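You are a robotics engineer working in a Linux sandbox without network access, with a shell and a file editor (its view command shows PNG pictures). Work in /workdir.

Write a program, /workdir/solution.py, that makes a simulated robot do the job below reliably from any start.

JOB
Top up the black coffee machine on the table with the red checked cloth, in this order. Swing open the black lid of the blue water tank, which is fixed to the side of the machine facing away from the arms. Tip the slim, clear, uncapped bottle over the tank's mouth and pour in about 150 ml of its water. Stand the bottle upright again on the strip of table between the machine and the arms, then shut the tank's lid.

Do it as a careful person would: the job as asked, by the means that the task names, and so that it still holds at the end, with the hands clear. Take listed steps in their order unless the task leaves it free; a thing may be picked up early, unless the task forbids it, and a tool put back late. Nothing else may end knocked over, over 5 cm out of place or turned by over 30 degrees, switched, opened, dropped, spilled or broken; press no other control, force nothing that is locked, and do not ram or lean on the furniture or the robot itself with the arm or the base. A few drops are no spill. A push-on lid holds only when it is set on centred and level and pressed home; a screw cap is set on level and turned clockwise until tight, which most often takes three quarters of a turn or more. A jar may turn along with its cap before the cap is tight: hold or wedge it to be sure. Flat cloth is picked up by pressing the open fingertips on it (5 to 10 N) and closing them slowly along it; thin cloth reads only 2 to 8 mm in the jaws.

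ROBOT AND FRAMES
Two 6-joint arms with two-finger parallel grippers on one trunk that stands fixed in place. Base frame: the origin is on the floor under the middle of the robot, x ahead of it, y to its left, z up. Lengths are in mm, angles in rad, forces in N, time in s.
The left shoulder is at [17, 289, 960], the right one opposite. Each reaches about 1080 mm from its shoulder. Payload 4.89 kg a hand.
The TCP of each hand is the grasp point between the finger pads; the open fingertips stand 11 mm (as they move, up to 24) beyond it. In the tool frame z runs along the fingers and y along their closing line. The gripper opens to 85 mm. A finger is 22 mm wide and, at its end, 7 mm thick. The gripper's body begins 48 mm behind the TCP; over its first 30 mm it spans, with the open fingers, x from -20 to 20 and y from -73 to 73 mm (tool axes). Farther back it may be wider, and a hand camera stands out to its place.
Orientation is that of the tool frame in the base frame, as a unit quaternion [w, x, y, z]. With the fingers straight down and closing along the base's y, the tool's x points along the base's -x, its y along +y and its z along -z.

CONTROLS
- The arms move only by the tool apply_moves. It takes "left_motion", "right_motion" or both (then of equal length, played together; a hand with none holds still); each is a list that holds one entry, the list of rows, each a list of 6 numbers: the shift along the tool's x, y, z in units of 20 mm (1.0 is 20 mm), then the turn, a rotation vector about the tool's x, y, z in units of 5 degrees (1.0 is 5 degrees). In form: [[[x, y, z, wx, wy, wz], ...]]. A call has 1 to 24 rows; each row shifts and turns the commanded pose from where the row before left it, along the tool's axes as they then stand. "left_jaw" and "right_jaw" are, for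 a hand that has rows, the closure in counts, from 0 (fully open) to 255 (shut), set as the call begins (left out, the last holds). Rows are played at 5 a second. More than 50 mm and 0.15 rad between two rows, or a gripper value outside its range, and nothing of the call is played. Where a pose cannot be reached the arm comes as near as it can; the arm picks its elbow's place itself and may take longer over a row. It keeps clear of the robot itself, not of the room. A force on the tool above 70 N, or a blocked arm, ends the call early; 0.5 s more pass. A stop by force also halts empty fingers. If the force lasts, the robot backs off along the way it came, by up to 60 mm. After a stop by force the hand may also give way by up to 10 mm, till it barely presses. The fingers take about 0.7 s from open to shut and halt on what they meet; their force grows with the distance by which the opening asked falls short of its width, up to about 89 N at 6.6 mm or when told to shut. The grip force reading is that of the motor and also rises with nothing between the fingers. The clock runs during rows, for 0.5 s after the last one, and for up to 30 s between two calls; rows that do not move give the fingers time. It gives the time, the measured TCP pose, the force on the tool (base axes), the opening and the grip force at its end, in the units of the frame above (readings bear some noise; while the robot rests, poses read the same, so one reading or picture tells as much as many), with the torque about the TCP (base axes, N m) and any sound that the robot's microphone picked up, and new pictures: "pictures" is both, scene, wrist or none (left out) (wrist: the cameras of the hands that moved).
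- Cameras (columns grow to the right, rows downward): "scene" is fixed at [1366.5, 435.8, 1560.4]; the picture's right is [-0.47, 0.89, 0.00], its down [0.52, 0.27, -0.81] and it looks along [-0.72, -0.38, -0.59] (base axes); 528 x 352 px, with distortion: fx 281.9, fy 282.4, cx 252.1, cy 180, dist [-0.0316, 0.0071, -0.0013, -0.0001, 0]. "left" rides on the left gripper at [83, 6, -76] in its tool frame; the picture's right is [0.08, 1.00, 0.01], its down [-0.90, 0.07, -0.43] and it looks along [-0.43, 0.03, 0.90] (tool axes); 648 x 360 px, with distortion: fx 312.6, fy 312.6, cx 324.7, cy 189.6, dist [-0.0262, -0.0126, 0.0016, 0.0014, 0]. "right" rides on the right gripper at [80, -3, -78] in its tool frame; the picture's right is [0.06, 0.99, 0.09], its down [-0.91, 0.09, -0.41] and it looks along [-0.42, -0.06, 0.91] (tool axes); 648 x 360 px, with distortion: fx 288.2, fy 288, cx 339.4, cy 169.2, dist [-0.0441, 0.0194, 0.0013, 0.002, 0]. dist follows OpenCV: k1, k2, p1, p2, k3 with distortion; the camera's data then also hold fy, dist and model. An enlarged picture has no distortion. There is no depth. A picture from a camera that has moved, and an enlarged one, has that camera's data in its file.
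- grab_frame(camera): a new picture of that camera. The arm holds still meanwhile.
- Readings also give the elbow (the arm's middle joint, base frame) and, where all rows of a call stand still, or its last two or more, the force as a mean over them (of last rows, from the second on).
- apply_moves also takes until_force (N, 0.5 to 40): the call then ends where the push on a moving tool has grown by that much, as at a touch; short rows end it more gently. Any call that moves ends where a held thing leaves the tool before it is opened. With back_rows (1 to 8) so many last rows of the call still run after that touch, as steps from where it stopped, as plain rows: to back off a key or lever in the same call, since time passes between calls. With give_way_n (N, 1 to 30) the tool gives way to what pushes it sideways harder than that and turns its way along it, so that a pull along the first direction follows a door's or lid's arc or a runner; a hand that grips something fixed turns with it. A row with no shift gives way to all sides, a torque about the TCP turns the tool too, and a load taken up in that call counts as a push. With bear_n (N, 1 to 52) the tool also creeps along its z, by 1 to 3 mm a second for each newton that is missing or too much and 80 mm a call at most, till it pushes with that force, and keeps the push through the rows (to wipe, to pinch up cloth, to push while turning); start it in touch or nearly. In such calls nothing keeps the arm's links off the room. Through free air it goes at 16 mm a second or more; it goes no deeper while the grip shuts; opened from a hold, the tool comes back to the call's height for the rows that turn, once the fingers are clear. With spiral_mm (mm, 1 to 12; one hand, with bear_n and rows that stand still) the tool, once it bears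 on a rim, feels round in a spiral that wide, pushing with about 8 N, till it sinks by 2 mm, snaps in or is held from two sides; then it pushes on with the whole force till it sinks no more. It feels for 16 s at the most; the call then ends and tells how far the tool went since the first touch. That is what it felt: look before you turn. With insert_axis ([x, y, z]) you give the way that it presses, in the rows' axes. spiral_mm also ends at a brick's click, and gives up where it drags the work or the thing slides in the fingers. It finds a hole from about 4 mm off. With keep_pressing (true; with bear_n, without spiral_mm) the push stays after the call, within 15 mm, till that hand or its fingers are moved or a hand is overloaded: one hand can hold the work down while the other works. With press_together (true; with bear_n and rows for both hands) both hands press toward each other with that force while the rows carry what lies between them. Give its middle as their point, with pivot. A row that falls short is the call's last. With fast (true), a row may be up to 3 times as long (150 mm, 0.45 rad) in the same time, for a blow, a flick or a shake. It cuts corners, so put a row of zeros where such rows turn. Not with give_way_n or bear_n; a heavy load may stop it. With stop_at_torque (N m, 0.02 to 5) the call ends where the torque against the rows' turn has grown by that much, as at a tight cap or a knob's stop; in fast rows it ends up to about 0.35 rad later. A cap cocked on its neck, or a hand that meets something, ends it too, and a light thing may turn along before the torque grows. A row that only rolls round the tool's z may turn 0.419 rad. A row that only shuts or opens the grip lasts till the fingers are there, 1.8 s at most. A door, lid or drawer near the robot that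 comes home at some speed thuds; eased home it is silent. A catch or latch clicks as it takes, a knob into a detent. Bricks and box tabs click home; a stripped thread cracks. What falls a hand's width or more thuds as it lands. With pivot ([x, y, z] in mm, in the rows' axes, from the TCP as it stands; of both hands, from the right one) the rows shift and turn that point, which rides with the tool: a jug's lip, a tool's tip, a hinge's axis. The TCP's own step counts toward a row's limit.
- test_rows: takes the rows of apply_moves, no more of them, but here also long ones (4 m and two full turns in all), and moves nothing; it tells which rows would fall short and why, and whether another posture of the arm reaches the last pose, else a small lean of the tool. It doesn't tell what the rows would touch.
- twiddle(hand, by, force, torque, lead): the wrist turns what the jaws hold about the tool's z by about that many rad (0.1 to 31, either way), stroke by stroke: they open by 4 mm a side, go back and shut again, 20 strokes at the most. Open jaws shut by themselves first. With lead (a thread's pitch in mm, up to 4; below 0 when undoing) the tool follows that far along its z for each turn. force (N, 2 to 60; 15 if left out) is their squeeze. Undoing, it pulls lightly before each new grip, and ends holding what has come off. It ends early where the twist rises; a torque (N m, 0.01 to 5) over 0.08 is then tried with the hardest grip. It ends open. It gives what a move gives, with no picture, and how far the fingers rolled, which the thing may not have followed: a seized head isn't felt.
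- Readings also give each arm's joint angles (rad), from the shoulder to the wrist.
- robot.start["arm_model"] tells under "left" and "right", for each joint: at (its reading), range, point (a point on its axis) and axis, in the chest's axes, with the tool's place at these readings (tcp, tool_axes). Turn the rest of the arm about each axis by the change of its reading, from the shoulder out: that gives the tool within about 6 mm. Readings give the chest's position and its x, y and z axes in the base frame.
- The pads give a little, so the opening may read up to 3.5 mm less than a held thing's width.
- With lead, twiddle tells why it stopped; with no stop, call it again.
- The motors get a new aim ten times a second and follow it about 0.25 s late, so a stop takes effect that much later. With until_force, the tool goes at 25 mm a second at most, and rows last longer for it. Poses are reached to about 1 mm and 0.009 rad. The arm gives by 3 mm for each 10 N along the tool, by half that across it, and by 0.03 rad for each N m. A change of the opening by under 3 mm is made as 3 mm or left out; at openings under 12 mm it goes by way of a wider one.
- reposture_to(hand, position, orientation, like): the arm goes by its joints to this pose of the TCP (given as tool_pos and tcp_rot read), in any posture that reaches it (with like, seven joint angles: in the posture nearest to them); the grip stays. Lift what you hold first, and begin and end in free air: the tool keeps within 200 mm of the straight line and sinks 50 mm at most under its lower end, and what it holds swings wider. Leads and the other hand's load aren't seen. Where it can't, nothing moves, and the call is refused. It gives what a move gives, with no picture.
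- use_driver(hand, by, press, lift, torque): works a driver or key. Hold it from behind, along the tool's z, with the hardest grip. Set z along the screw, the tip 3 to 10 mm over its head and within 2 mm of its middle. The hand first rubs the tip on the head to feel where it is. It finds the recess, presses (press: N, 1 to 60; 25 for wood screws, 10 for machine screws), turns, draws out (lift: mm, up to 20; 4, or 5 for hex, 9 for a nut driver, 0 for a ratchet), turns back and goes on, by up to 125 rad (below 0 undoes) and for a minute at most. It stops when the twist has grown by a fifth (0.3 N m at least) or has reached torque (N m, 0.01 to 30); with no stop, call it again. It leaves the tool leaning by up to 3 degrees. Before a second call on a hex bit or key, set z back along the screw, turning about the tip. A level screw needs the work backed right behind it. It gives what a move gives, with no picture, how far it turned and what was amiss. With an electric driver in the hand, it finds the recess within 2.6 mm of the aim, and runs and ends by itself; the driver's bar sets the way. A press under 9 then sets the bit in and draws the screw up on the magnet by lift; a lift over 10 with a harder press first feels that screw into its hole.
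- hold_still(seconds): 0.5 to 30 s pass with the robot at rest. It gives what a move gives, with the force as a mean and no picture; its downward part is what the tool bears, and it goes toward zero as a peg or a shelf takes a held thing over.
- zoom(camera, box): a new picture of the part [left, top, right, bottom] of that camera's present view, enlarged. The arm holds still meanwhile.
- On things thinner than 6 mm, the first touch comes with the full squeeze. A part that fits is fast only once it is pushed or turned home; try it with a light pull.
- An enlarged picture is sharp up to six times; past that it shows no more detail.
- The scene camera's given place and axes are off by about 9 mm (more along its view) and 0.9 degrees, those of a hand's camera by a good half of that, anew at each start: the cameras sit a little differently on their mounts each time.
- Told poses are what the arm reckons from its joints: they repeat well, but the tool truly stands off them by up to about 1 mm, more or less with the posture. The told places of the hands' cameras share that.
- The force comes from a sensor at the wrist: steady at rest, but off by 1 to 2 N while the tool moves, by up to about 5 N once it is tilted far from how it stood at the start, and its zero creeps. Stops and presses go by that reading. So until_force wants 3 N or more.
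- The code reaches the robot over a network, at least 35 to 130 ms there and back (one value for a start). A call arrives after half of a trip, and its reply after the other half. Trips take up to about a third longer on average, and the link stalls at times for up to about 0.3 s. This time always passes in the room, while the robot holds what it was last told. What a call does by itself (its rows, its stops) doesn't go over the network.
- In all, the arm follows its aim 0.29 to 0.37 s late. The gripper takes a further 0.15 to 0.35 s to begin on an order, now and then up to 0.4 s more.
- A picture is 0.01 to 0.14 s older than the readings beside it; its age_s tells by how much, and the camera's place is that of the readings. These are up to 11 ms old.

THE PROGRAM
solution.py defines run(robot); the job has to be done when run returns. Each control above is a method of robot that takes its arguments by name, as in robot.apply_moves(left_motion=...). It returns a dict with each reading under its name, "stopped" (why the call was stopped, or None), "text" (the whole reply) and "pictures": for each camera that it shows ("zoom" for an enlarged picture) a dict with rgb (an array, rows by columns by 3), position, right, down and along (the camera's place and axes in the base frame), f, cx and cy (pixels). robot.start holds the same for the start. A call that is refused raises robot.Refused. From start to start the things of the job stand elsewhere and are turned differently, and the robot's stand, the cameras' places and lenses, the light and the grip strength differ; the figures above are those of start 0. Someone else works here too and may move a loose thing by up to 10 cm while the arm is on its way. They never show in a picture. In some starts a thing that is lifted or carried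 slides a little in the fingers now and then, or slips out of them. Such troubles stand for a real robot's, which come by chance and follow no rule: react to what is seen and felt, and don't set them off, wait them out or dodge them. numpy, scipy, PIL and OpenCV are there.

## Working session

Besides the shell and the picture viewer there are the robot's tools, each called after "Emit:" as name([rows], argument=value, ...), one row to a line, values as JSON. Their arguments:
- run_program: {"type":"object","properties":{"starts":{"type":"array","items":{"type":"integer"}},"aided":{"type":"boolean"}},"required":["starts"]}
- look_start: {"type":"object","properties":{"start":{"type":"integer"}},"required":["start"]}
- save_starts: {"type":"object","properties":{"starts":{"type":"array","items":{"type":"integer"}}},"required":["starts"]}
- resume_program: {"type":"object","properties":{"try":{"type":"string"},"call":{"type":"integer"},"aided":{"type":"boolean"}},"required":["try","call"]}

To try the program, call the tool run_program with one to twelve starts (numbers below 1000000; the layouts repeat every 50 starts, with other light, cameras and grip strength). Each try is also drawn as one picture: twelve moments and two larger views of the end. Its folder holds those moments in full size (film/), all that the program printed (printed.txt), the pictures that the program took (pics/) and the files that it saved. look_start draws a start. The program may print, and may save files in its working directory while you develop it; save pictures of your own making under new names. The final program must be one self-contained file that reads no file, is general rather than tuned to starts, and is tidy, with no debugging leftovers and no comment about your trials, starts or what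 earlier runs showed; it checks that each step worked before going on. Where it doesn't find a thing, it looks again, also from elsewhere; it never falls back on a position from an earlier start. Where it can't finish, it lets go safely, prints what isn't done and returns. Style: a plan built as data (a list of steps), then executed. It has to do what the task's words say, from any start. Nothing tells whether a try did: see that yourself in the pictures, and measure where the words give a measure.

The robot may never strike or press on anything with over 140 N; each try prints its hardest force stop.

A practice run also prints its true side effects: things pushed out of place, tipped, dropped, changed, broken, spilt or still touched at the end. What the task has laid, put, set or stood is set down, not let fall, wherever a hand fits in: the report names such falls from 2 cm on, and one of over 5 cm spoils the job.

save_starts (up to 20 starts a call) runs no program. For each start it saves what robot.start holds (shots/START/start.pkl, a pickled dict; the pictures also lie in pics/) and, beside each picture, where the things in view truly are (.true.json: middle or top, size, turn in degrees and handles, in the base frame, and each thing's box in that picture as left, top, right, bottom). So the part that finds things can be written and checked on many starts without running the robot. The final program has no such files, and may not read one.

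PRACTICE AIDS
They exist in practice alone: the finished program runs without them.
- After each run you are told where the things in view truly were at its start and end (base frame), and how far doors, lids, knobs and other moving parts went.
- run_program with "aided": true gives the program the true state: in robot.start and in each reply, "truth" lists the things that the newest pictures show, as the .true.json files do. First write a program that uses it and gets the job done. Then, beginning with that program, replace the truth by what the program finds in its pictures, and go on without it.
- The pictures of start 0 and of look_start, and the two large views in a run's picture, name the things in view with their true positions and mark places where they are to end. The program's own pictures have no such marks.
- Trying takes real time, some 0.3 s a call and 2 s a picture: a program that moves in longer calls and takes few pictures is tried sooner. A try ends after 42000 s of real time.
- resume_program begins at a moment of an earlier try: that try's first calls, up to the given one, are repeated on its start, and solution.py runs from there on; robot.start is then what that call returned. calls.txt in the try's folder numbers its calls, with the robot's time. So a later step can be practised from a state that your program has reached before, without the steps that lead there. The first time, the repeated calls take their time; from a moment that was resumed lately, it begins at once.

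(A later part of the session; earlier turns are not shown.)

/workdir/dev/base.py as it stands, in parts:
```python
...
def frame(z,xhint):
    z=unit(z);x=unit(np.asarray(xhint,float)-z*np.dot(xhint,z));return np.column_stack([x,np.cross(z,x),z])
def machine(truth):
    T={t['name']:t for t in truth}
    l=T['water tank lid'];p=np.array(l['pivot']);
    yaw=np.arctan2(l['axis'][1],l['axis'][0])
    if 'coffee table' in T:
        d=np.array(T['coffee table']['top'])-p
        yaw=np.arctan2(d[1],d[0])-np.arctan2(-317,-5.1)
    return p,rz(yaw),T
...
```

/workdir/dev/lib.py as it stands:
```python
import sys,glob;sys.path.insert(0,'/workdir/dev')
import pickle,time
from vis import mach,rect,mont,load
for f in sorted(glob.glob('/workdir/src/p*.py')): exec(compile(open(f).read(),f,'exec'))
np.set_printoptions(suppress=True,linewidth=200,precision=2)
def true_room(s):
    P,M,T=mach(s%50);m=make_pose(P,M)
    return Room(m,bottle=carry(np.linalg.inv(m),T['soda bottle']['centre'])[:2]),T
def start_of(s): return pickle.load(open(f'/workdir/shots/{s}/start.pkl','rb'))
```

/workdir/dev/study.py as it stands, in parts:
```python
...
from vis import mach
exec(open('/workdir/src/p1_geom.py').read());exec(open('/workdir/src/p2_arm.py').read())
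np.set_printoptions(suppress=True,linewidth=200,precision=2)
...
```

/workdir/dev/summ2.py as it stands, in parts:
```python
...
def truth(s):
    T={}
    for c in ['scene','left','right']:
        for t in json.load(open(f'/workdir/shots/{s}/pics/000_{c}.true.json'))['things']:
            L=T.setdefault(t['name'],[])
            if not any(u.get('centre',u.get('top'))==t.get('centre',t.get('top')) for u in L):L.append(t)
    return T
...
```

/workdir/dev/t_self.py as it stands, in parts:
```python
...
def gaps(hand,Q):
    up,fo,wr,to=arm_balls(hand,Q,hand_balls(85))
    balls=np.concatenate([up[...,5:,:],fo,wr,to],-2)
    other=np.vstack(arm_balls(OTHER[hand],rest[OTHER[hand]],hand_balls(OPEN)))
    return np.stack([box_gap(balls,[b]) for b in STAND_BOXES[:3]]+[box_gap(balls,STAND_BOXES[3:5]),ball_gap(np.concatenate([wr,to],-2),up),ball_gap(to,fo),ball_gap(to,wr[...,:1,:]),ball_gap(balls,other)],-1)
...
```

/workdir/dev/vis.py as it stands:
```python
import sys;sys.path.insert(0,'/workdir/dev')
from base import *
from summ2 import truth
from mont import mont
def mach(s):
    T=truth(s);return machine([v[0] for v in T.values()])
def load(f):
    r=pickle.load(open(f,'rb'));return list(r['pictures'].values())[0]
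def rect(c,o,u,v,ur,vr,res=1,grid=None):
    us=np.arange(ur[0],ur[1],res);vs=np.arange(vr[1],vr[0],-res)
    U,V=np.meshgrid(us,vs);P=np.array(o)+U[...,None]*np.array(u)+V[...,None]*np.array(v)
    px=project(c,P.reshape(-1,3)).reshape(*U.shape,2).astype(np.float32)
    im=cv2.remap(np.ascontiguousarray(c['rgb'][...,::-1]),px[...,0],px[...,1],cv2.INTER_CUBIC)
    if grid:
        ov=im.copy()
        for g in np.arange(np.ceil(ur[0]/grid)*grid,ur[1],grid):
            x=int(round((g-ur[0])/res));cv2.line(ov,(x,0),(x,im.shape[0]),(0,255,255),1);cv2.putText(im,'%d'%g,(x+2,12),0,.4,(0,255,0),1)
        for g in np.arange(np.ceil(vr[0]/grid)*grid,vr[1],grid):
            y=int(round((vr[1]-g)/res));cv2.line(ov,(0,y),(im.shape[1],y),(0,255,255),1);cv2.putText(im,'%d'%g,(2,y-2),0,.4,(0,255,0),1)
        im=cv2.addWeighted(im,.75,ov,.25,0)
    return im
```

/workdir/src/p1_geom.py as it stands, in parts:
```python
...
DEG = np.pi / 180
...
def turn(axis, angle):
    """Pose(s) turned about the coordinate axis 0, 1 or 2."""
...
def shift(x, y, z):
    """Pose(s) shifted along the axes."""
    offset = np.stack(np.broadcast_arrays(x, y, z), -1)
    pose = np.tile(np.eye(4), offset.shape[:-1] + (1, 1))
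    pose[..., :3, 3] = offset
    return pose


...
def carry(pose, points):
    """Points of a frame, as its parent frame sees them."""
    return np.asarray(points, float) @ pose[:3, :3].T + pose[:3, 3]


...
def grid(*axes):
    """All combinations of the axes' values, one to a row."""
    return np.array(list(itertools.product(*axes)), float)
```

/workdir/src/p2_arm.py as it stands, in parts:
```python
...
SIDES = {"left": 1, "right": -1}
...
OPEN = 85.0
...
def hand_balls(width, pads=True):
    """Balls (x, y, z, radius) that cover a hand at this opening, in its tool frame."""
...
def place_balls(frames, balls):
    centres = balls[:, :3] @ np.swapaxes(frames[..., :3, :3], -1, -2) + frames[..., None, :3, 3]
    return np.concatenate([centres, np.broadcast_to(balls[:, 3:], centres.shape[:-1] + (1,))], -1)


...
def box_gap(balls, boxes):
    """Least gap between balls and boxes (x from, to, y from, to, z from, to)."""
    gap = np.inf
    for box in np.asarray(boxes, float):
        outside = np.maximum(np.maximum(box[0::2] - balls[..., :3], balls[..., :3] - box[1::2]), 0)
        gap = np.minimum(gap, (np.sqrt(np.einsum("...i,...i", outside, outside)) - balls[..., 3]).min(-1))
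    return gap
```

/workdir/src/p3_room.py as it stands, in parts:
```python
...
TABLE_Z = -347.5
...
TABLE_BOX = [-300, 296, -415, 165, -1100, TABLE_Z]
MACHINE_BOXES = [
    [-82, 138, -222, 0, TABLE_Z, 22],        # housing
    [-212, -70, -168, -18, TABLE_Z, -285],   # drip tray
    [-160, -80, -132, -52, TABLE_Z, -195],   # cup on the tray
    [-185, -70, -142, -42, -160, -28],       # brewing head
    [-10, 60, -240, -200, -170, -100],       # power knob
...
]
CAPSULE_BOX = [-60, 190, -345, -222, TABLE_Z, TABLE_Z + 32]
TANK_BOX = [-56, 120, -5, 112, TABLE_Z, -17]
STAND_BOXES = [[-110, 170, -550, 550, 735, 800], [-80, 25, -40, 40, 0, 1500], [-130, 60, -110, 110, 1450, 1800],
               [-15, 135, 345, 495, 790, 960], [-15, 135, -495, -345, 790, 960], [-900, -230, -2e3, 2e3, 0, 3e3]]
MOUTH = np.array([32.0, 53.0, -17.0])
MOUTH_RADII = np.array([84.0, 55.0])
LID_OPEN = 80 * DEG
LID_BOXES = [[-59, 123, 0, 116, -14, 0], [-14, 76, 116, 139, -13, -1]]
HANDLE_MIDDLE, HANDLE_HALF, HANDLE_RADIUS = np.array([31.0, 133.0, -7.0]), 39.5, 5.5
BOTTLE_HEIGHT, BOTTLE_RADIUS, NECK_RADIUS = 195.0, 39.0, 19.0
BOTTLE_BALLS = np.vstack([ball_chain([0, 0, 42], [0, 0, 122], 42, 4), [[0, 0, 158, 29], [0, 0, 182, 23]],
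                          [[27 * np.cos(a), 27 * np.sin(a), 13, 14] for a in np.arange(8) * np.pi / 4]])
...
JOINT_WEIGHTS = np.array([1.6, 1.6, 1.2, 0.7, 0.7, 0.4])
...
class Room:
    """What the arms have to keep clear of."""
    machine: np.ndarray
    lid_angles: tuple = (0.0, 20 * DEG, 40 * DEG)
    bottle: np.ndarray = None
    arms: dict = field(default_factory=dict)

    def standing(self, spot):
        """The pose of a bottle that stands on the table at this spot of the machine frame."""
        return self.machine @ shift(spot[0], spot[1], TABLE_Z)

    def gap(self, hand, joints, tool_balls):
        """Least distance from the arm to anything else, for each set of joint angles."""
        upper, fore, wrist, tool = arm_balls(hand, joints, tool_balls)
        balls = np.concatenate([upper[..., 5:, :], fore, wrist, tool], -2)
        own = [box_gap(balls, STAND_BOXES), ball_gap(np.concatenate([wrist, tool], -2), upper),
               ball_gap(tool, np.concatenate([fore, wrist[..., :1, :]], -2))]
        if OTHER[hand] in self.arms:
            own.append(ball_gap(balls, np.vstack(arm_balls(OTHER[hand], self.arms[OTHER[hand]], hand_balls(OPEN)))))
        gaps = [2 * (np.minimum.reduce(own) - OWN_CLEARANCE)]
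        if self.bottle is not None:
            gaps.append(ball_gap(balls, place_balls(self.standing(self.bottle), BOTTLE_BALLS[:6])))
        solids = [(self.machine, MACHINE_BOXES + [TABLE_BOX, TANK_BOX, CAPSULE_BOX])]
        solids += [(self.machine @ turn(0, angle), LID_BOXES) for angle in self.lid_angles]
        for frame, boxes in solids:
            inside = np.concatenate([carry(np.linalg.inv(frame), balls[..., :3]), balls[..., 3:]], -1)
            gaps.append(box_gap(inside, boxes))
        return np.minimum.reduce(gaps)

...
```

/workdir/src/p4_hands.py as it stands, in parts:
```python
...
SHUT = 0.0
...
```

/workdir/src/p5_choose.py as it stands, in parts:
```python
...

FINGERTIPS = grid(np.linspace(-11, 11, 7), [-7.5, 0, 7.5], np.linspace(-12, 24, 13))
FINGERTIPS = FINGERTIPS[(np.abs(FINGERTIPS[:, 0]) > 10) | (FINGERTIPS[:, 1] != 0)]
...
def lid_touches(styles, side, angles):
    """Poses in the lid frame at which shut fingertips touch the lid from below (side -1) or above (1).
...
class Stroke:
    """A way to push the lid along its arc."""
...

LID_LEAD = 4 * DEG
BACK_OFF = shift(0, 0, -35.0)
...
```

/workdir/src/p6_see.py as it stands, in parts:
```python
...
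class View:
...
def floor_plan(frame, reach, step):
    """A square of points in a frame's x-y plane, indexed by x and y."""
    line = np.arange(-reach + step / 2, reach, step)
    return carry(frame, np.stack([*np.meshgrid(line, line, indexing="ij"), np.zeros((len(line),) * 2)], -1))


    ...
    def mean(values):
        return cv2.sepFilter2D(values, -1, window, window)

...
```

View /workdir/pics/m4.png

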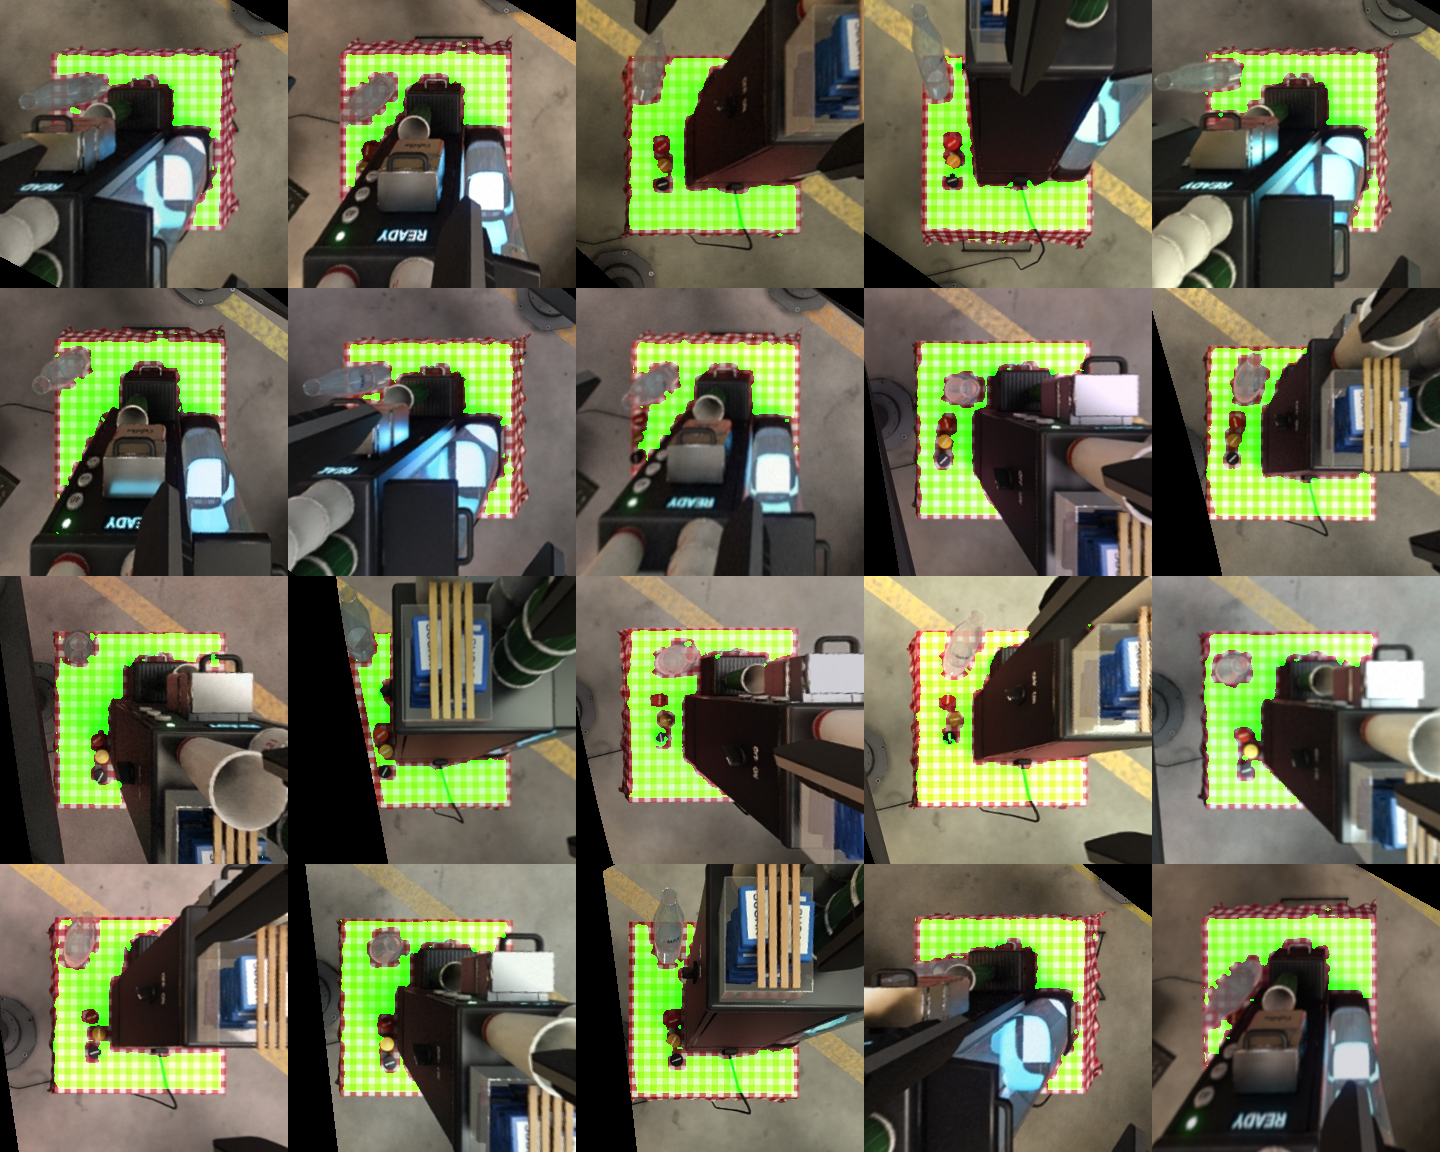

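```bash
cd /workdir && python3 - <<'EOF'
s=open('src/p3_room.py').read()
s=s.replace("CAPSULE_BOX = [-60, 190, -345, -222, TABLE_Z, TABLE_Z + 32]\n","CLUTTER_HEIGHT = 32.0\nMAP_MIDDLE, MAP_REACH, MAP_STEP = shift(0, -125, TABLE_Z), 400.0, 4.0\n")
s=s.replace("[-900, -230, -2e3, 2e3, 0, 3e3]]","\n               [-900, -250, -2e3, 2e3, 0, 3e3], [-900, 2e3, 900, 2e3, 0, 3e3], [-900, 2e3, -2e3, -900, 0, 3e3]]").replace("790, 960], \n","790, 960],\n")
s=s.replace("    arms: dict = field(default_factory=dict)\n","    arms: dict = field(default_factory=dict)\n    clutter: np.ndarray = None\n")
s=s.replace('''        return self.machine @ shift(spot[0], spot[1], TABLE_Z)
''','''        return self.machine @ shift(spot[0], spot[1], TABLE_Z)

    def elbow_room(self, spots):
        """Distance from spots of the machine frame to the nearest part of the table not seen bare."""
        if self.clutter is None:
            return np.zeros(spots.shape[:-1])
        cells = np.clip((spots - MAP_MIDDLE[:2, 3] + MAP_REACH) // MAP_STEP, 0, len(self.clutter) - 1).astype(int)
        return self.clutter[cells[..., 0], cells[..., 1]]
''')
old=s[s.index("        solids = [(self.machine"):s.index("        return np.minimum.reduce(gaps)")]
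new='''        balls[..., :3] = carry(np.linalg.inv(self.machine), balls[..., :3])
        above = np.maximum(balls[..., 2] - TABLE_Z - CLUTTER_HEIGHT, 0)
        gaps.append((np.hypot(self.elbow_room(balls[..., :2]), above) - balls[..., 3]).min(-1))
        gaps.append(box_gap(balls, MACHINE_BOXES + [TABLE_BOX, TANK_BOX]))
        gaps += [box_gap(balls @ turn(0, angle), LID_BOXES) for angle in self.lid_angles]
'''
s=s.replace(old,new)
s=s.replace("BOTTLE_BALLS =","BOTTLE_SHAPE = np.array([[0, 39.0], [130, 39.0], [172, 19.0], [195, 19.0]])\nBOTTLE_BALLS =")
open('src/p3_room.py','w').write(s)

s=open('src/p5_choose.py').read()
head=s[:s.index("LID_LEAD")]
head=head.replace('''FINGERTIPS = grid(''','''RNG = np.random.default_rng(0)


def best_of(rate, ranges, count=4000, rounds=6):
    """A random search that narrows in on the choice of the highest merit; returns both."""
    low, high = np.array(ranges, float).T
    choices = RNG.uniform(low, high, (count, len(low)))
    merit = rate(choices)
    for spread in 0.1 * 0.7 ** np.arange(rounds):
        best = np.argsort(-merit)[:20]
        fresh = choices[RNG.choice(best, 200)] + spread * (high - low) * RNG.normal(size=(200, len(low)))
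        fresh = np.clip(fresh, low, high)
        choices, merit = np.vstack([choices[best], fresh]), np.r_[merit[best], rate(fresh)]
    return merit.max(), choices[merit.argmax()]


def blend(*shares):
    """One merit from several margins, each given as a share of what would be ample; below 0 if one is lacking."""
    shares = np.clip(np.broadcast_arrays(*shares), -3, 1)
    least = shares.min(0)
    return np.where(least > 0, least * (0.7 + 0.3 * shares.mean(0)), np.minimum(shares, 0).sum(0))


FINGERTIPS = grid(''',1)
open('src/p5_choose.py','w').write(head+'''LID_LEAD = 5 * DEG
BACK_OFF = shift(0, 0, -40.0)


def choose_stroke(room, side):
    """The roomiest way to lift the lid by its handle (side -1) or to press it shut (side 1)."""
    room = replace(room, lid_angles=(), arms={})
    angles = np.linspace(-LID_LEAD, LID_OPEN + LID_LEAD * (side > 0), 7)
    body = hand_balls(SHUT, pads=False)
    tips = np.pad(FINGERTIPS[FINGERTIPS[:, 2] > 23], ((0, 0), (0, 1)))

    def rate(hand, styles):
        touches = lid_touches(styles, side, angles)
        paths = room.machine @ turn(0, angles) @ touches
        paths = np.concatenate([paths[:, :1] @ BACK_OFF, paths, paths[:, -1:] @ BACK_OFF], 1)
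        _, slack, gap = room.rate(hand, paths, body)
        lid_gap = box_gap(place_balls(touches, body), LID_BOXES).min(-1)
        tip_gap = box_gap(place_balls(turn(0, angles.clip(0) if side > 0 else angles) @ touches, tips), MACHINE_BOXES + [TANK_BOX]).min(-1)
        askew = 0.5 * styles[:, 3] ** 2 + 0.3 * styles[:, 4] ** 2 + 0.1 * np.sin(2 * styles[:, 5]) ** 2
        DEBUG[:] = slack, gap, lid_gap, tip_gap
        return blend(slack / 0.2, gap / 18, lid_gap / 7, tip_gap / 6) * (1 - askew)

    ranges = [(HANDLE_MIDDLE[0] - 36, HANDLE_MIDDLE[0] + 36), (HANDLE_MIDDLE[1] - 1, HANDLE_MIDDLE[1] + 1),
              (-100 * DEG, 100 * DEG), (-10 * DEG, 35 * DEG), (-45 * DEG, 35 * DEG), (-2.4, 3.9)]
    merit, style, hand = max((best_of(partial(rate, hand), ranges) + (hand,) for hand in SIDES), key=lambda c: c[0])
    rate(hand, style[None])
    return merit, Stroke(hand, side, style)


DEBUG = []
''')
s=open('src/p1_geom.py').read()
s=s.replace("replace\n\n","replace\nfrom functools import partial\n\n",1)
open('src/p1_geom.py','w').write(s)
EOF
cat > dev/t_lid.py <<'EOF'
from lib import *
for s in (map(int,sys.argv[1:]) if sys.argv[1:] else range(30)):
    room,T=true_room(s);o=[]
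    for side in(-1,1):
        t=time.time();m,st=choose_stroke(room,side)
        o.append('%5.2f %s x%3.0f %s %s %.0fs'%(m,st.hand[0],st.style[0],(st.style[2:]/DEG).round(),np.ravel(DEBUG),time.time()-t))
    print('%2d yaw %4.0f'%(s,np.arctan2(room.machine[1,0],room.machine[0,0])/DEG),room.machine[:2,3],' | '.join(o),flush=True)
EOF
cd dev && export OMP_NUM_THREADS=1 OPENBLAS_NUM_THREADS=1 && (python3 t_lid.py $(seq 0 14) > /tmp/a.txt & python3 t_lid.py $(seq 15 29) > /tmp/b.txt; wait; cat /tmp/a.txt /tmp/b.txt)
```

```text
 0 yaw   34 [657. 123.]  0.44 l x -1 [-70.   5. -16.   4.] [0.32 8.97 6.36 2.99] 4s |  0.73 l x 67 [ 49.  26. -27. 176.] [ 0.38 16.11  6.38  7.61] 3s
 1 yaw -141 [773.  76.]  0.50 r x 63 [68. -2. 12. -4.] [ 0.3  10.11  7.17  3.24] 3s |  0.92 r x 67 [ 64.  14. -22.  -4.] [ 0.25 18.04  7.69  8.4 ] 3s
 2 yaw   32 [624. 159.]  0.50 l x -5 [-69.  11. -24. 181.] [ 0.28 10.68  7.77  3.47] 3s |  0.93 l x 67 [ 59.   7. -25. 178.] [ 0.24 17.92  7.68  7.71] 4s
 3 yaw   38 [633. 153.]  0.46 l x -4 [-69.   3. -38. 184.] [ 0.26 10.19  7.7   3.66] 4s |  0.93 l x 67 [ 60.   9. -25. 182.] [ 0.35 18.02  7.71  7.35] 3s
 4 yaw -103 [ 650. -129.]  0.53 r x 64 [ 69.   5.   4. 178.] [ 0.2  10.15  7.85  3.56] 2s |  0.93 r x 67 [ 66.  13. -21.  -3.] [ 0.27 18.21  8.43  8.7 ] 3s
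 5 yaw  -99 [586. -80.]  0.51 r x 67 [ 69.   7.  -3. 177.] [ 0.21 10.19  7.49  3.31] 3s |  0.93 r x 67 [ 60.   8. -25.  -3.] [ 0.35 18.4   8.05  7.98] 3s
 6 yaw -105 [ 743. -132.]  0.48 r x 67 [ 69.  14. -17. 180.] [ 0.12 10.1   7.09  3.42] 2s |  0.59 r x 67 [ 73.  19.  -1. 169.] [ 0.13 12.28  7.3  12.71] 2s
 7 yaw  -95 [722. -35.]  0.34 r x 66 [72. 29. -5. -1.] [0.11 8.26 4.38 3.19] 2s |  0.41 r x 67 [ 75.  15.   5. 163.] [ 0.09  9.42  7.52 12.34] 3s
 8 yaw  -96 [637. -30.]  0.51 r x 66 [ 68.   2. -18.  -3.] [ 0.18 10.49  8.36  3.4 ] 2s |  0.92 r x 67 [ 65.  15. -22. 178.] [ 0.24 18.25  8.09  8.5 ] 3s
 9 yaw   32 [684. 129.]  0.52 l x -5 [-52.   6.  -5. -89.] [ 0.25 10.55  7.84  3.37] 3s |  0.49 l x 16 [ -2.  25. -17.  90.] [ 0.19 10.69 10.74  3.61] 4s
10 yaw  -94 [650.  75.]  0.50 r x 67 [69. 21.  6.  3.] [ 0.23 10.36  7.06  3.44] 2s |  0.69 r x 67 [ 67.  25. -10. -14.] [ 0.18 14.56  9.21  8.84] 2s
11 yaw  -95 [713. -39.]  0.39 r x 66 [73. 15.  2.  1.] [0.1  8.21 5.51 3.93] 3s |  0.45 r x 67 [ 74.  31.   1. -11.] [ 0.11 11.73  6.86 13.35] 3s
12 yaw  -91 [697.  16.]  0.34 r x 62 [73. 22.  5.  0.] [0.11 7.62 4.   4.05] 2s |  0.31 r x 67 [89. 17. 17. 90.] [0.08 6.67 5.56 9.48] 2s
13 yaw -150 [ 799. -102.]  0.49 r x 67 [ 69.  12. -18.  -3.] [ 0.2  10.31  7.4   3.35] 3s |  0.89 r x 67 [ 64.  20. -23.  -8.] [ 0.21 18.99  7.05  7.17] 2s
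14 yaw   -3 [906. 177.]  0.49 l x -5 [-68. -10. -13. 189.] [ 0.43  9.89 10.45  3.36] 3s |  0.42 l x -2 [-22.  25. -17.  90.] [0.18 9.18 6.95 3.69] 2s
15 yaw  -93 [660. -10.]  0.50 r x 66 [69. 12. 13. -1.] [ 0.13 10.32  7.3   3.51] 3s |  0.77 r x 67 [ 70.  18. -12.   2.] [ 0.18 15.17  6.15 11.22] 2s
16 yaw  -92 [686. -56.]  0.36 r x 63 [ 72.  19.   8. 179.] [0.13 7.94 4.87 3.52] 2s |  0.63 r x 66 [ 74.  26.  -7. -16.] [ 0.15 13.72  6.45  8.94] 2s
17 yaw -104 [ 714. -187.]  0.45 r x 65 [70.  8. 18. -2.] [0.14 9.41 5.88 3.3 ] 2s |  0.87 r x 67 [ 71.  22. -15. -11.] [ 0.22 17.72  7.4   8.1 ] 2s
18 yaw  -94 [673.  -1.]  0.50 r x 65 [69. 16. 12.  1.] [ 0.22 10.25  7.18  3.37] 2s |  0.77 r x 67 [ 69.  24. -13. 166.] [ 0.18 16.03  7.02  7.93] 2s
19 yaw  -48 [775.  72.]  0.47 l x -4 [-69.  21. -13. 180.] [ 0.19 10.11  6.74  3.28] 3s |  0.41 l x -5 [-45.  25. -37. 178.] [ 0.22 10.4   4.37  3.79] 2s
20 yaw   -3 [836.  70.]  0.52 l x -5 [-52.   7.  -4. -88.] [ 0.49 10.06  7.18  3.5 ] 3s |  0.50 l x -5 [-38.  -6. -37. 174.] [ 0.23 11.32  4.44  3.85] 3s
21 yaw -101 [693. -56.]  0.48 r x 66 [ 69.   8. -19. 176.] [0.14 9.98 7.25 3.47] 2s |  0.83 r x 67 [ 67.  19. -14. -12.] [ 0.2  16.41  8.17  8.27] 2s
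22 yaw -103 [ 640. -116.]  0.48 r x 56 [ 67.  -6. -15.  -8.] [ 0.23 10.38  5.57  3.27] 3s |  0.91 r x 67 [ 65.  18. -21.  -5.] [ 0.26 18.28  8.04  8.81] 3s
23 yaw  -97 [630.   5.]  0.49 r x 67 [ 70.  18.   8. 182.] [ 0.22 10.02  6.88  3.65] 2s |  0.91 r x 67 [ 64.  15. -21.  -7.] [ 0.2  17.88  7.33  7.76] 3s
24 yaw   32 [652. 104.]  0.53 l x -5 [-52.   7.  -9. -88.] [ 0.24 10.29  7.48  3.48] 4s |  0.85 l x 66 [ 54.  -0. -28. 181.] [ 0.2  16.6   6.9   6.33] 3s
25 yaw -139 [643. -65.]  0.47 r x 65 [69. 21. -3.  1.] [0.19 9.81 6.53 3.25] 3s |  0.85 r x 67 [ 67.  28. -19.  -5.] [ 0.26 18.06  8.05  9.15] 3s
26 yaw  -97 [635.  21.]  0.50 r x 64 [69. 16. 10.  1.] [ 0.2  10.13  6.8   3.54] 3s |  0.91 r x 67 [ 63.  15. -22.  -5.] [ 0.21 17.88  7.51  8.5 ] 2s
27 yaw   30 [660.  78.]  0.50 l x -5 [-51.   9. -20. -90.] [ 0.35 11.    7.56  3.37] 4s |  0.50 l x 67 [ 20.  22. -16.  91.] [ 0.16 10.8   7.82  3.71] 3s
28 yaw   -5 [888. 129.]  0.50 l x -1 [-69.  15. -16. 180.] [ 0.76 10.51  6.83  3.39] 2s |  0.47 l x -5 [-51.   8. -39. 176.] [ 0.33 11.63  4.7   3.61] 2s
29 yaw  -93 [703.  -9.]  0.38 r x 63 [ 72.  19.  19. 182.] [0.1  8.61 5.48 3.87] 2s |  0.47 r x 66 [ 74.  19.  -4. -14.] [ 0.11 12.59  7.31 10.6 ] 2s
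```

```bash
cd /workdir && cat > src/p5_choose.py <<'EOF'


# ---------------------------------------------------------------- choosing how to do each step

RNG = np.random.default_rng(0)
DEBUG = []


def best_of(rate, ranges, count=4000, rounds=7, brood=200):
    """A random search that narrows in on the choice of the highest merit; returns both."""
    low, high = np.array(ranges, float).T
    choices = RNG.uniform(low, high, (count, len(low)))
    merit = rate(choices)
    for spread in 0.1 * 0.7 ** np.arange(rounds):
        best = np.argsort(-merit)[:brood // 10]
        fresh = choices[RNG.choice(best, brood)] + spread * (high - low) * RNG.normal(size=(brood, len(low)))
        fresh = np.clip(fresh, low, high)
        choices, merit = np.vstack([choices[best], fresh]), np.r_[merit[best], rate(fresh)]
    return merit.max(), choices[merit.argmax()]


def blend(*shares):
    """One merit from several margins, each given as a share of what would be ample; below 0 if one is lacking."""
    shares = np.clip(np.broadcast_arrays(*shares), -3, 1)
    DEBUG[:] = shares
    least = shares.min(0)
    return np.where(least > 0, least * (0.7 + 0.3 * shares.mean(0)), np.minimum(shares, 0).sum(0))


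FINGERTIPS = np.vstack([grid(np.linspace(-11, 11, 7), [-7.5, 0, 7.5], np.linspace(-12, 24, 13)),
                        grid([-7, 0, 7], [-12.5, 12.5], np.linspace(-12, 12, 9))])
LID_LEAD = 3 * DEG
BACK_OFF = shift(0, 0, -40.0)


def lid_half_thickness(points):
    """Half the thickness of the lid's plate or handle above points of the lid frame."""
    x, y = points[..., 0], points[..., 1]
    dx, dy = np.abs(x - HANDLE_MIDDLE[0]) - HANDLE_HALF + 8, y - HANDLE_MIDDLE[1] + 8
    off_bar = np.hypot(np.maximum(dx, 0), np.maximum(dy, 0)) + np.minimum(np.maximum(dx, dy), 0) - 8
    half = np.where((np.abs(off_bar) < HANDLE_RADIUS) & (y > 0),
                    np.sqrt(np.abs(HANDLE_RADIUS ** 2 - off_bar ** 2)), -np.inf)
    x0, x1, y0, y1, z0, z1 = LID_BOXES[0]
    return np.where((x > x0) & (x < x1) & (y > y0) & (y < y1), (z1 - z0) / 2, half)


def lid_touches(styles, side, angles):
    """Poses in the lid frame at which shut fingertips touch the handle from below (side -1) or above (1).

    A style is: the place along the handle, the fingers' bearing in the lid's plane, their dip
    through that plane with the lid shut and with it open, and their roll.
    """
    along, bearing, dip_shut, dip_open, roll = styles.T[..., None]
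    dip = dip_shut + (dip_open - dip_shut) * np.clip(angles / LID_OPEN, 0, 1)
    poses = (shift(*HANDLE_MIDDLE) @ shift(along, 2.5, 0) @ turn(2, -bearing) @ turn(0, np.pi / 2 + dip)
             @ turn(2, roll) @ shift(0, 0, -6.0))
    points = FINGERTIPS @ np.swapaxes(poses[..., :3, :3], -1, -2) + poses[..., None, :3, 3]
    poses[..., 2, 3] += side * (lid_half_thickness(points) - side * (points[..., 2] - HANDLE_MIDDLE[2])).max(-1)
    return poses


@dataclass
class Stroke:
    """A way to push the lid along its arc."""
    merit: float
    style: np.ndarray
    hand: str
    side: int

    def poses(self, machine, angles):
        angles = np.atleast_1d(angles)
        return machine @ turn(0, angles) @ lid_touches(self.style[None], self.side, angles)[0]


def choose_stroke(room, hand, side):
    """The roomiest way to lift the lid by its handle (side -1) or to press it shut (side 1)."""
    room = replace(room, lid_angles=(), arms={})
    angles = np.linspace(-LID_LEAD * (side < 0), LID_OPEN + LID_LEAD * (side > 0), 7)
    body = hand_balls(SHUT, pads=False)
    tips = np.pad(FINGERTIPS[FINGERTIPS[:, 2] > 23], ((0, 0), (0, 1)))

    def rate(styles):
        touches = lid_touches(styles, side, angles)
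        paths = room.machine @ turn(0, angles) @ touches
        paths = np.concatenate([paths[:, :1] @ BACK_OFF, paths, paths[:, -1:] @ BACK_OFF], 1)
        _, slack, gap = room.rate(hand, paths, body)
        lid_gap = box_gap(place_balls(touches, body), LID_BOXES).min(-1)
        tip_gap = box_gap(place_balls(turn(0, angles) @ touches, tips), MACHINE_BOXES + [TANK_BOX]).min(-1)
        askew = 0.5 * styles[:, 2] ** 2 + 0.3 * styles[:, 3] ** 2 + 0.1 * np.sin(2 * styles[:, 4]) ** 2
        return blend(slack / 0.2, gap / 18, lid_gap / 9, tip_gap / 7) * (1 - askew)

    ranges = [(-34, 34), (-100 * DEG, 100 * DEG), (-10 * DEG, 35 * DEG), (-45 * DEG, 35 * DEG), (-2.4, 3.9)]
    st = Stroke(*best_of(rate, ranges), hand, side)
    rate(st.style[None])
    return st


STAND_OFF = shift(0, 0, -85.0)
LIFT = shift(0, 0, 65.0)
CARRY_TILT, MOST_TILT = 45 * DEG, 102 * DEG
HELD_WIDTH = 2 * BOTTLE_RADIUS


def bottle_gap(balls):
    """Least gap between a bottle and balls of its frame."""
    out, up = np.hypot(balls[..., 0], balls[..., 1])[..., None], balls[..., 2, None]
    heights = np.linspace(0, BOTTLE_HEIGHT, 40)
    apart = np.hypot(np.maximum(out - np.interp(heights, *BOTTLE_SHAPE.T), 0), up - heights)
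    return (apart.min(-1) - balls[..., 3]).min(-1)


def side_grips():
    """Tool poses in the bottle frame that hold its body from the side and touch it with the pads alone."""
    height, pitch, roll = grid([70, 88, 105], np.array([4, 12, 19, 25]) * DEG, [0, np.pi]).T
    grips = shift(0, 0, height) @ turn(1, np.pi / 2 + pitch) @ turn(2, roll)
    return grips[bottle_gap(place_balls(grips, hand_balls(HELD_WIDTH, pads=False))) > 4]


def laden_balls(grip):
    """Balls that cover a hand and the bottle in it."""
    return np.vstack([hand_balls(HELD_WIDTH), place_balls(np.linalg.inv(grip), BOTTLE_BALLS)])


def tipped(styles, tilts):
    """Poses in the machine frame of a bottle tipped over the tank, with its lip just above the mouth.

    A style is: the bearing toward which it pours, the lip's place along the tank, the bottle's
    spin about its own axis, and extra height.
    """
    bearing, along, spin, extra = styles.T[..., None]
    rise = 18 + extra + BOTTLE_HEIGHT * np.maximum(np.cos(tilts), 0) + (BOTTLE_RADIUS - NECK_RADIUS) * np.sin(tilts)
    return (shift(*MOUTH) @ shift(along, 0, rise) @ turn(2, bearing) @ shift(-18, 0, 0) @ turn(1, tilts)
            @ shift(-NECK_RADIUS, 0, -BOTTLE_HEIGHT) @ turn(2, spin))


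def choose_tipping(room, hand, grip, near):
    """The roomiest style of pouring with this grip, not far from the joint angles near."""
    tilts = np.array([CARRY_TILT, 62 * DEG, 78 * DEG, 90 * DEG, MOST_TILT])

    def rate(styles):
        joints, slack, gap = room.rate(hand, room.machine @ tipped(styles, tilts) @ grip, laden_balls(grip))
        way = np.linalg.norm(np.nan_to_num(joints[:, 0] - near) * JOINT_WEIGHTS, axis=1)
        return blend(slack / 0.3, gap / 14) * (1 - 0.06 * way - styles[:, 3] / 200 - np.abs(styles[:, 1]) / 300)

    return best_of(rate, [(-200 * DEG, 20 * DEG), (-22, 22), (-130 * DEG, 130 * DEG), (0, 25)], 500, 4, 60)


def rate_stances(room, hand, grip, stances):
    """Merit of taking or leaving the bottle at stances (x, y, spin), and the joint angles with it lifted."""
    poses = room.standing(stances.T) @ turn(2, stances[:, 2]) @ grip
    joints, slack, gap = room.rate(hand, np.stack([poses @ STAND_OFF, poses, LIFT @ poses], 1), hand_balls(OPEN))
    return blend(slack / 0.25, gap / 25), joints[:, -1]


def choose_stance(room, hand, grip, spot):
    """The roomiest side from which to take or leave the bottle at a spot."""
    stances = grid([spot[0]], [spot[1]], np.arange(0, 360, 3) * DEG)
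    merit, joints = rate_stances(room, hand, grip, stances)
    best = np.argmax(merit + 0.1 * ndimage.gaussian_filter1d(merit.clip(0), 6, mode="wrap"))
    return merit[best], stances[best], joints[best]


def choose_spot(room, hand, grip, area, near):
    """The roomiest stance at which to leave the bottle within an area, not far from the joint angles near."""
    def rate(stances):
        merit, joints = rate_stances(room, hand, grip, stances)
        way = np.linalg.norm(np.nan_to_num(joints - near) * JOINT_WEIGHTS, axis=1)
        return blend(merit, (room.elbow_room(stances[:, :2]) - BOTTLE_RADIUS) / 25) * (1 - 0.1 * way)

    return best_of(rate, [area[:2], area[2:], (0, 2 * np.pi)], 1000, 4, 100)
EOF
cat > dev/t_pour.py <<'EOF'
from lib import *
def true_clutter(s,room):
    from summ2 import truth
    T=truth(s%50);pts=floor_plan(MAP_MIDDLE,MAP_REACH,MAP_STEP)
    bad=np.zeros(pts.shape[:2],bool);n=0
    for k in T:
        if 'capsule' in k and 'flap' not in k and 'drawer' not in k:
            for t in T[k]:
                p=carry(np.linalg.inv(room.machine),t['centre'])
                if p[2]<-300:bad|=np.linalg.norm(pts[...,:2]-p[:2],axis=-1)<24;n+=1
    if n<3:bad|=(pts[...,0]>-50)&(pts[...,0]<170)&(pts[...,1]>-330)&(pts[...,1]<-200)
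    return ndimage.distance_transform_edt(~bad)*MAP_STEP
if __name__=='__main__':
  G=side_grips();name=lambda g:'%d/%d%s'%(g[2,3],round(np.arcsin(-g[2,2])/DEG),'u' if g[2,0]>0 else 'd')
  print([name(g) for g in G])
  for s in map(int,sys.argv[1:]):
    room,T=true_room(s);room.lid_angles=(80*DEG,);room.clutter=true_clutter(s,room);b=room.bottle;room.bottle=None;t=time.time()
    for hand in SIDES:
      o=[]
      for g in G:
        m1,st,q=choose_stance(room,hand,g,b)
        if m1<=0:continue
        m2,sty=choose_tipping(room,hand,g,q)
        if m2<=0:continue
        m3,sp=choose_spot(room,hand,g,(-190,180,-322,-312),q)
        o.append((min(m1,m2,m3),'%s %.2f %.2f %.2f %s %s'%(name(g),m1,m2,m3,(sty/[DEG,1,DEG,1]).round(),(sp/[1,1,DEG]).round())))
      o.sort(reverse=True)
      if o:print(s,'yaw %4.0f'%(np.arctan2(room.machine[1,0],room.machine[0,0])/DEG),hand[0],len(o),' | '.join([x[1] for x in o if 'u ' in x[1]][:1]+[x[1] for x in o if 'd ' in x[1]][:1]),'%.0fs'%(time.time()-t),flush=True)
EOF
cd dev && export OMP_NUM_THREADS=1 OPENBLAS_NUM_THREADS=1 && (python3 t_pour.py $(seq 0 14) > /tmp/a.txt & python3 t_pour.py $(seq 15 29) > /tmp/b.txt; wait; cat /tmp/a.txt /tmp/b.txt)
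```

```text
['70/4d', '70/4u', '70/12d', '70/12u', '70/19d', '70/19u', '88/4d', '88/4u', '88/12d', '88/12u', '88/19d', '88/19u', '105/4d', '105/4u', '105/12d', '105/12u', '105/19d', '105/19u', '105/25d', '105/25u']
0 yaw   34 r 15 70/19u 1.00 0.85 0.99 [-84.   1.  46.   0.] [-175. -312.   70.] | 105/19d 1.00 0.87 0.99 [-84.  -0.  65.   1.] [-179. -312.  359.] 4s
1 yaw -141 l 6 70/4u 0.09 0.00 0.32 [-123.   21.  -73.   25.] [-110. -317.   61.] | 105/4d 0.24 0.15 0.06 [-157.   22.  -19.   19.] [-184. -315.  114.] 3s
2 yaw   32 l 9 105/25u 1.00 0.81 0.34 [-116.    3.   89.    0.] [-190. -319.  330.] | 105/25d 1.00 0.85 0.34 [-116.    3.   82.    0.] [-190. -319.  330.] 3s
2 yaw   32 r 17 70/19u 1.00 0.85 0.99 [-88.   1.  42.   0.] [-190. -321.   82.] | 105/25d 1.00 0.80 0.99 [-92.  -3.  64.   6.] [-190. -313.   46.] 7s
3 yaw   38 r 15 88/12u 1.00 0.85 0.99 [-96.   0.  53.   0.] [-168. -314.   72.] | 105/19d 1.00 0.86 0.99 [-90.   1.  63.   0.] [-179. -319.  346.] 4s
4 yaw -103 l 15 70/19u 1.00 0.85 0.99 [-76.   1.  89.   4.] [-122. -314.  340.] | 105/25d 1.00 0.76 0.99 [-89.  -1.  81.  21.] [-116. -312.  342.] 4s
4 yaw -103 r 5 105/25u 0.42 0.50 0.99 [-61. -15. -62.   6.] [-123. -313.   13.] | 105/25d 0.92 0.82 0.51 [-81.  -0. -48.   0.] [-116. -315.   17.] 5s
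5 yaw  -99 l 16 70/19u 1.00 0.87 0.99 [-78.   2.  83.   3.] [-190. -318.  321.] | 105/25d 0.93 0.75 0.73 [-93.  -4.  69.  11.] [-120. -320.  326.] 4s
6 yaw -105 l 5 70/12u 1.00 0.04 0.99 [-60. -20.  83.   9.] [-165. -313.  342.] | 105/12d 0.60 0.11 0.56 [-67. -20.  84.   7.] [-139. -313.  357.] 2s
6 yaw -105 r 5 105/25u 0.31 0.35 0.64 [-71.  13. -71.   1.] [-148. -321.  171.] | 105/25d 1.00 0.82 0.99 [-88.  -7. -68.   0.] [-189. -319.  147.] 4s
7 yaw  -95 l 15 70/19u 1.00 0.86 1.00 [-75.  -7.  78.   0.] [-155. -322.  335.] | 105/25d 1.00 0.77 1.00 [-91.  -2.  78.  16.] [-163. -319.  344.] 4s
7 yaw  -95 r 6 105/19u 0.73 0.32 0.92 [-77.  13. -73.   5.] [-130. -320.  173.] | 105/25d 1.00 0.74 0.99 [-90.  16. -78.  14.] [-173. -322.  160.] 6s
8 yaw  -96 l 14 70/19u 1.00 0.88 0.99 [-80.  -0.  76.   0.] [-172. -314.  345.] | 105/19d 1.00 0.84 0.98 [-83.  -4.  65.   2.] [-136. -319.  352.] 4s
9 yaw   32 r 15 70/12u 1.00 0.85 0.98 [-79.  -0.  47.   0.] [-129. -315.   67.] | 105/25d 1.00 0.87 0.99 [-91.  -0.  63.   0.] [-118. -313.   34.] 4s
10 yaw  -94 l 14 70/19u 0.91 0.87 0.98 [-78.  -1.  71.   1.] [-125. -313.  357.] | 105/25d 0.88 0.79 0.98 [-92.  -1.  66.  11.] [-108. -315.  354.] 4s
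11 yaw  -95 l 15 70/19u 1.00 0.83 0.99 [-75.   3.  92.   9.] [-145. -315.  334.] | 105/19d 1.00 0.76 0.99 [-83.  -3.  79.  21.] [-138. -314.  343.] 4s
11 yaw  -95 r 4 105/25u 0.24 0.27 0.98 [-78.   7. -85.   6.] [-150. -322.  171.] | 105/25d 0.53 0.80 0.99 [-93.   1. -73.  12.] [-173. -318.  159.] 5s
12 yaw  -91 l 14 70/19u 1.00 0.86 1.00 [-78.  -3.  84.   2.] [-147. -315.  336.] | 105/19d 1.00 0.81 1.00 [-85.  -8.  66.   4.] [-147. -313.  348.] 4s
12 yaw  -91 r 5 105/19u 0.70 0.30 0.97 [-85.  10. -88.   8.] [-130. -319.  173.] | 105/25d 0.74 0.83 0.99 [-92.   2. -66.   2.] [-179. -321.  161.] 5s
13 yaw -150 l 1 70/12d 0.02 0.04 -0.50 [-166.   22.  -26.   18.] [-111. -322.   93.] 2s
14 yaw   -3 l 14 88/19u 1.00 0.94 0.97 [-107.    1.  100.    0.] [-190. -315.  294.] | 105/19d 1.00 0.93 0.99 [-99.  -0.  89.   0.] [-190. -321.  327.] 3s
14 yaw   -3 r 3 88/4d 0.07 0.19 -0.40 [-37. -22.  71.  11.] [-190. -317.  342.] 4s
['70/4d', '70/4u', '70/12d', '70/12u', '70/19d', '70/19u', '88/4d', '88/4u', '88/12d', '88/12u', '88/19d', '88/19u', '105/4d', '105/4u', '105/12d', '105/12u', '105/19d', '105/19u', '105/25d', '105/25u']
15 yaw  -93 l 16 70/19u 1.00 0.85 0.99 [-82.   0.  73.   7.] [-190. -317.  325.] | 105/25d 1.00 0.81 0.98 [-95.  -2.  75.   5.] [-190. -318.  355.] 5s
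15 yaw  -93 r 4 105/19u 0.34 0.38 0.76 [-77.  -1. -72.   8.] [-124. -320.  174.] | 105/25d 1.00 0.82 0.99 [-93.   8. -66.   1.] [-190. -316.  165.] 6s
16 yaw  -92 l 15 70/12u 0.95 0.85 0.99 [-72.  -5.  85.   0.] [-152. -312.  346.] | 105/19d 1.00 0.85 0.99 [-88.   6.  69.   0.] [-162. -313.  336.] 4s
16 yaw  -92 r 4 105/25u 0.25 0.17 0.98 [-74.  13. -73.   9.] [-172. -314.  168.] | 105/25d 0.45 0.79 0.99 [-89.   5. -72.   7.] [-190. -313.  159.] 5s
17 yaw -104 l 4 70/4u 0.46 0.28 0.43 [-56. -22.  84.   2.] [-174. -313.  342.] | 105/12d 0.61 0.16 0.56 [-61. -22.  72.  20.] [-124. -314.  346.] 2s
17 yaw -104 r 6 105/25u 0.51 0.33 0.76 [-69. -12. -67.   2.] [-108. -322.   11.] | 105/25d 1.00 0.78 0.99 [-81.  -7. -54.   2.] [-176. -314.   24.] 4s
18 yaw  -94 l 15 105/25u 0.33 0.31 0.95 [-103.   -9.   82.    1.] [-110. -319.  355.] | 105/25d 0.33 0.76 0.95 [-93.  -9.  76.  16.] [-109. -312.  356.] 4s
18 yaw  -94 r 1 105/25d 0.06 0.80 0.68 [-82.  -9. -59.   0.] [-190. -316.  166.] 5s
19 yaw  -48 l 15 70/19u 1.00 0.92 0.94 [-79.   0.  62.   0.] [-190. -315.  294.] | 105/25d 1.00 0.90 0.98 [-98.  -1.  73.   0.] [-190. -314.  304.] 4s
19 yaw  -48 r 1 70/4u 0.18 0.01 0.41 [-165.   20.  -82.   25.] [-176. -316.  164.] 5s
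20 yaw   -3 l 9 105/25u 0.87 0.85 0.99 [-123.   -0.   74.    0.] [-132. -313.  360.] | 105/25d 0.87 0.90 0.99 [-106.   -1.   88.    0.] [-132. -312.  360.] 2s
20 yaw   -3 r 10 70/12u 1.00 0.51 0.99 [-71. -22.  65.   2.] [-110. -315.  103.] | 105/12d 0.61 0.69 0.57 [-72. -18.  72.  23.] [-113. -315.  353.] 5s
21 yaw -101 l 15 70/19u 1.00 0.87 0.99 [-74.  -1.  81.   0.] [-155. -314.  351.] | 105/25d 1.00 0.71 0.99 [-91. -13.  79.  22.] [-161. -312.  345.] 4s
21 yaw -101 r 4 105/25u 0.06 0.43 0.72 [-70.  -0. -74.   1.] [-130. -320.  172.] | 105/25d 0.43 0.81 0.98 [-92.   3. -73.   8.] [-190. -315.  160.] 5s
22 yaw -103 l 15 70/19u 0.99 0.83 0.99 [-76.  -2.  75.   7.] [-150. -312.  359.] | 105/25d 1.00 0.76 0.99 [-90.  -0.  81.  22.] [-158. -316.  341.] 4s
22 yaw -103 r 1 105/25d 0.38 0.78 0.41 [-85.  -9. -57.   0.] [-126. -313.   15.] 5s
23 yaw  -97 l 14 70/12u 1.00 0.87 0.99 [-71.   1.  91.   0.] [-145. -315.  344.] | 105/25d 1.00 0.82 0.99 [-90. -11.  63.   3.] [-128. -316.  343.] 4s
23 yaw  -97 r 2 105/25u 0.18 0.52 0.44 [-64.   4. -66.   3.] [-154. -316.  174.] | 105/25d 0.20 0.86 0.29 [-87.  -0. -68.   0.] [-158. -312.  172.] 5s
24 yaw   32 l 6 105/25u 0.60 0.80 0.28 [-66.  -3. -88.   0.] [-190. -316.  330.] | 105/25d 0.60 0.86 0.29 [-123.   -2.   90.    0.] [-190. -318.  329.] 2s
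24 yaw   32 r 15 70/12u 1.00 0.84 1.00 [-80.   0.  42.   0.] [-190. -316.   79.] | 105/25d 1.00 0.82 0.99 [-100.   -4.   61.    2.] [-190. -314.   13.] 6s
25 yaw -139 l 1 105/12d 0.61 0.08 0.56 [-58. -22.  77.  11.] [-190. -312.   57.] 2s
26 yaw  -97 l 14 70/19u 0.97 0.86 0.98 [-70.  -0.  88.   3.] [-128. -315.  358.] | 105/25d 1.00 0.82 0.98 [-94.   1.  67.   7.] [-127. -313.  346.] 4s
27 yaw   30 r 15 70/19u 1.00 0.85 1.00 [-87.   0.  42.   0.] [-166. -312.   74.] | 105/19d 1.00 0.86 1.00 [-84.  -1.  64.   1.] [-164. -313.  356.] 4s
28 yaw   -5 l 9 105/25u 1.00 0.85 0.99 [-113.    1.   88.    0.] [-144. -314.    6.] | 105/25d 1.00 0.92 0.99 [-105.    0.   88.    0.] [-154. -316.  344.] 2s
28 yaw   -5 r 1 105/4d 0.08 0.13 0.07 [-51. -19.  74.  20.] [-112. -315.   49.] 3s
29 yaw  -93 l 15 88/19u 0.91 0.77 0.98 [-87.   2.  94.   8.] [-112. -316.  351.] | 105/19d 0.91 0.79 0.98 [-88.  14.  72.   6.] [-110. -312.  352.] 4s
29 yaw  -93 r 1 105/25d 0.28 0.80 0.70 [-88.   6. -63.   1.] [-190. -314.  160.] 5s
```

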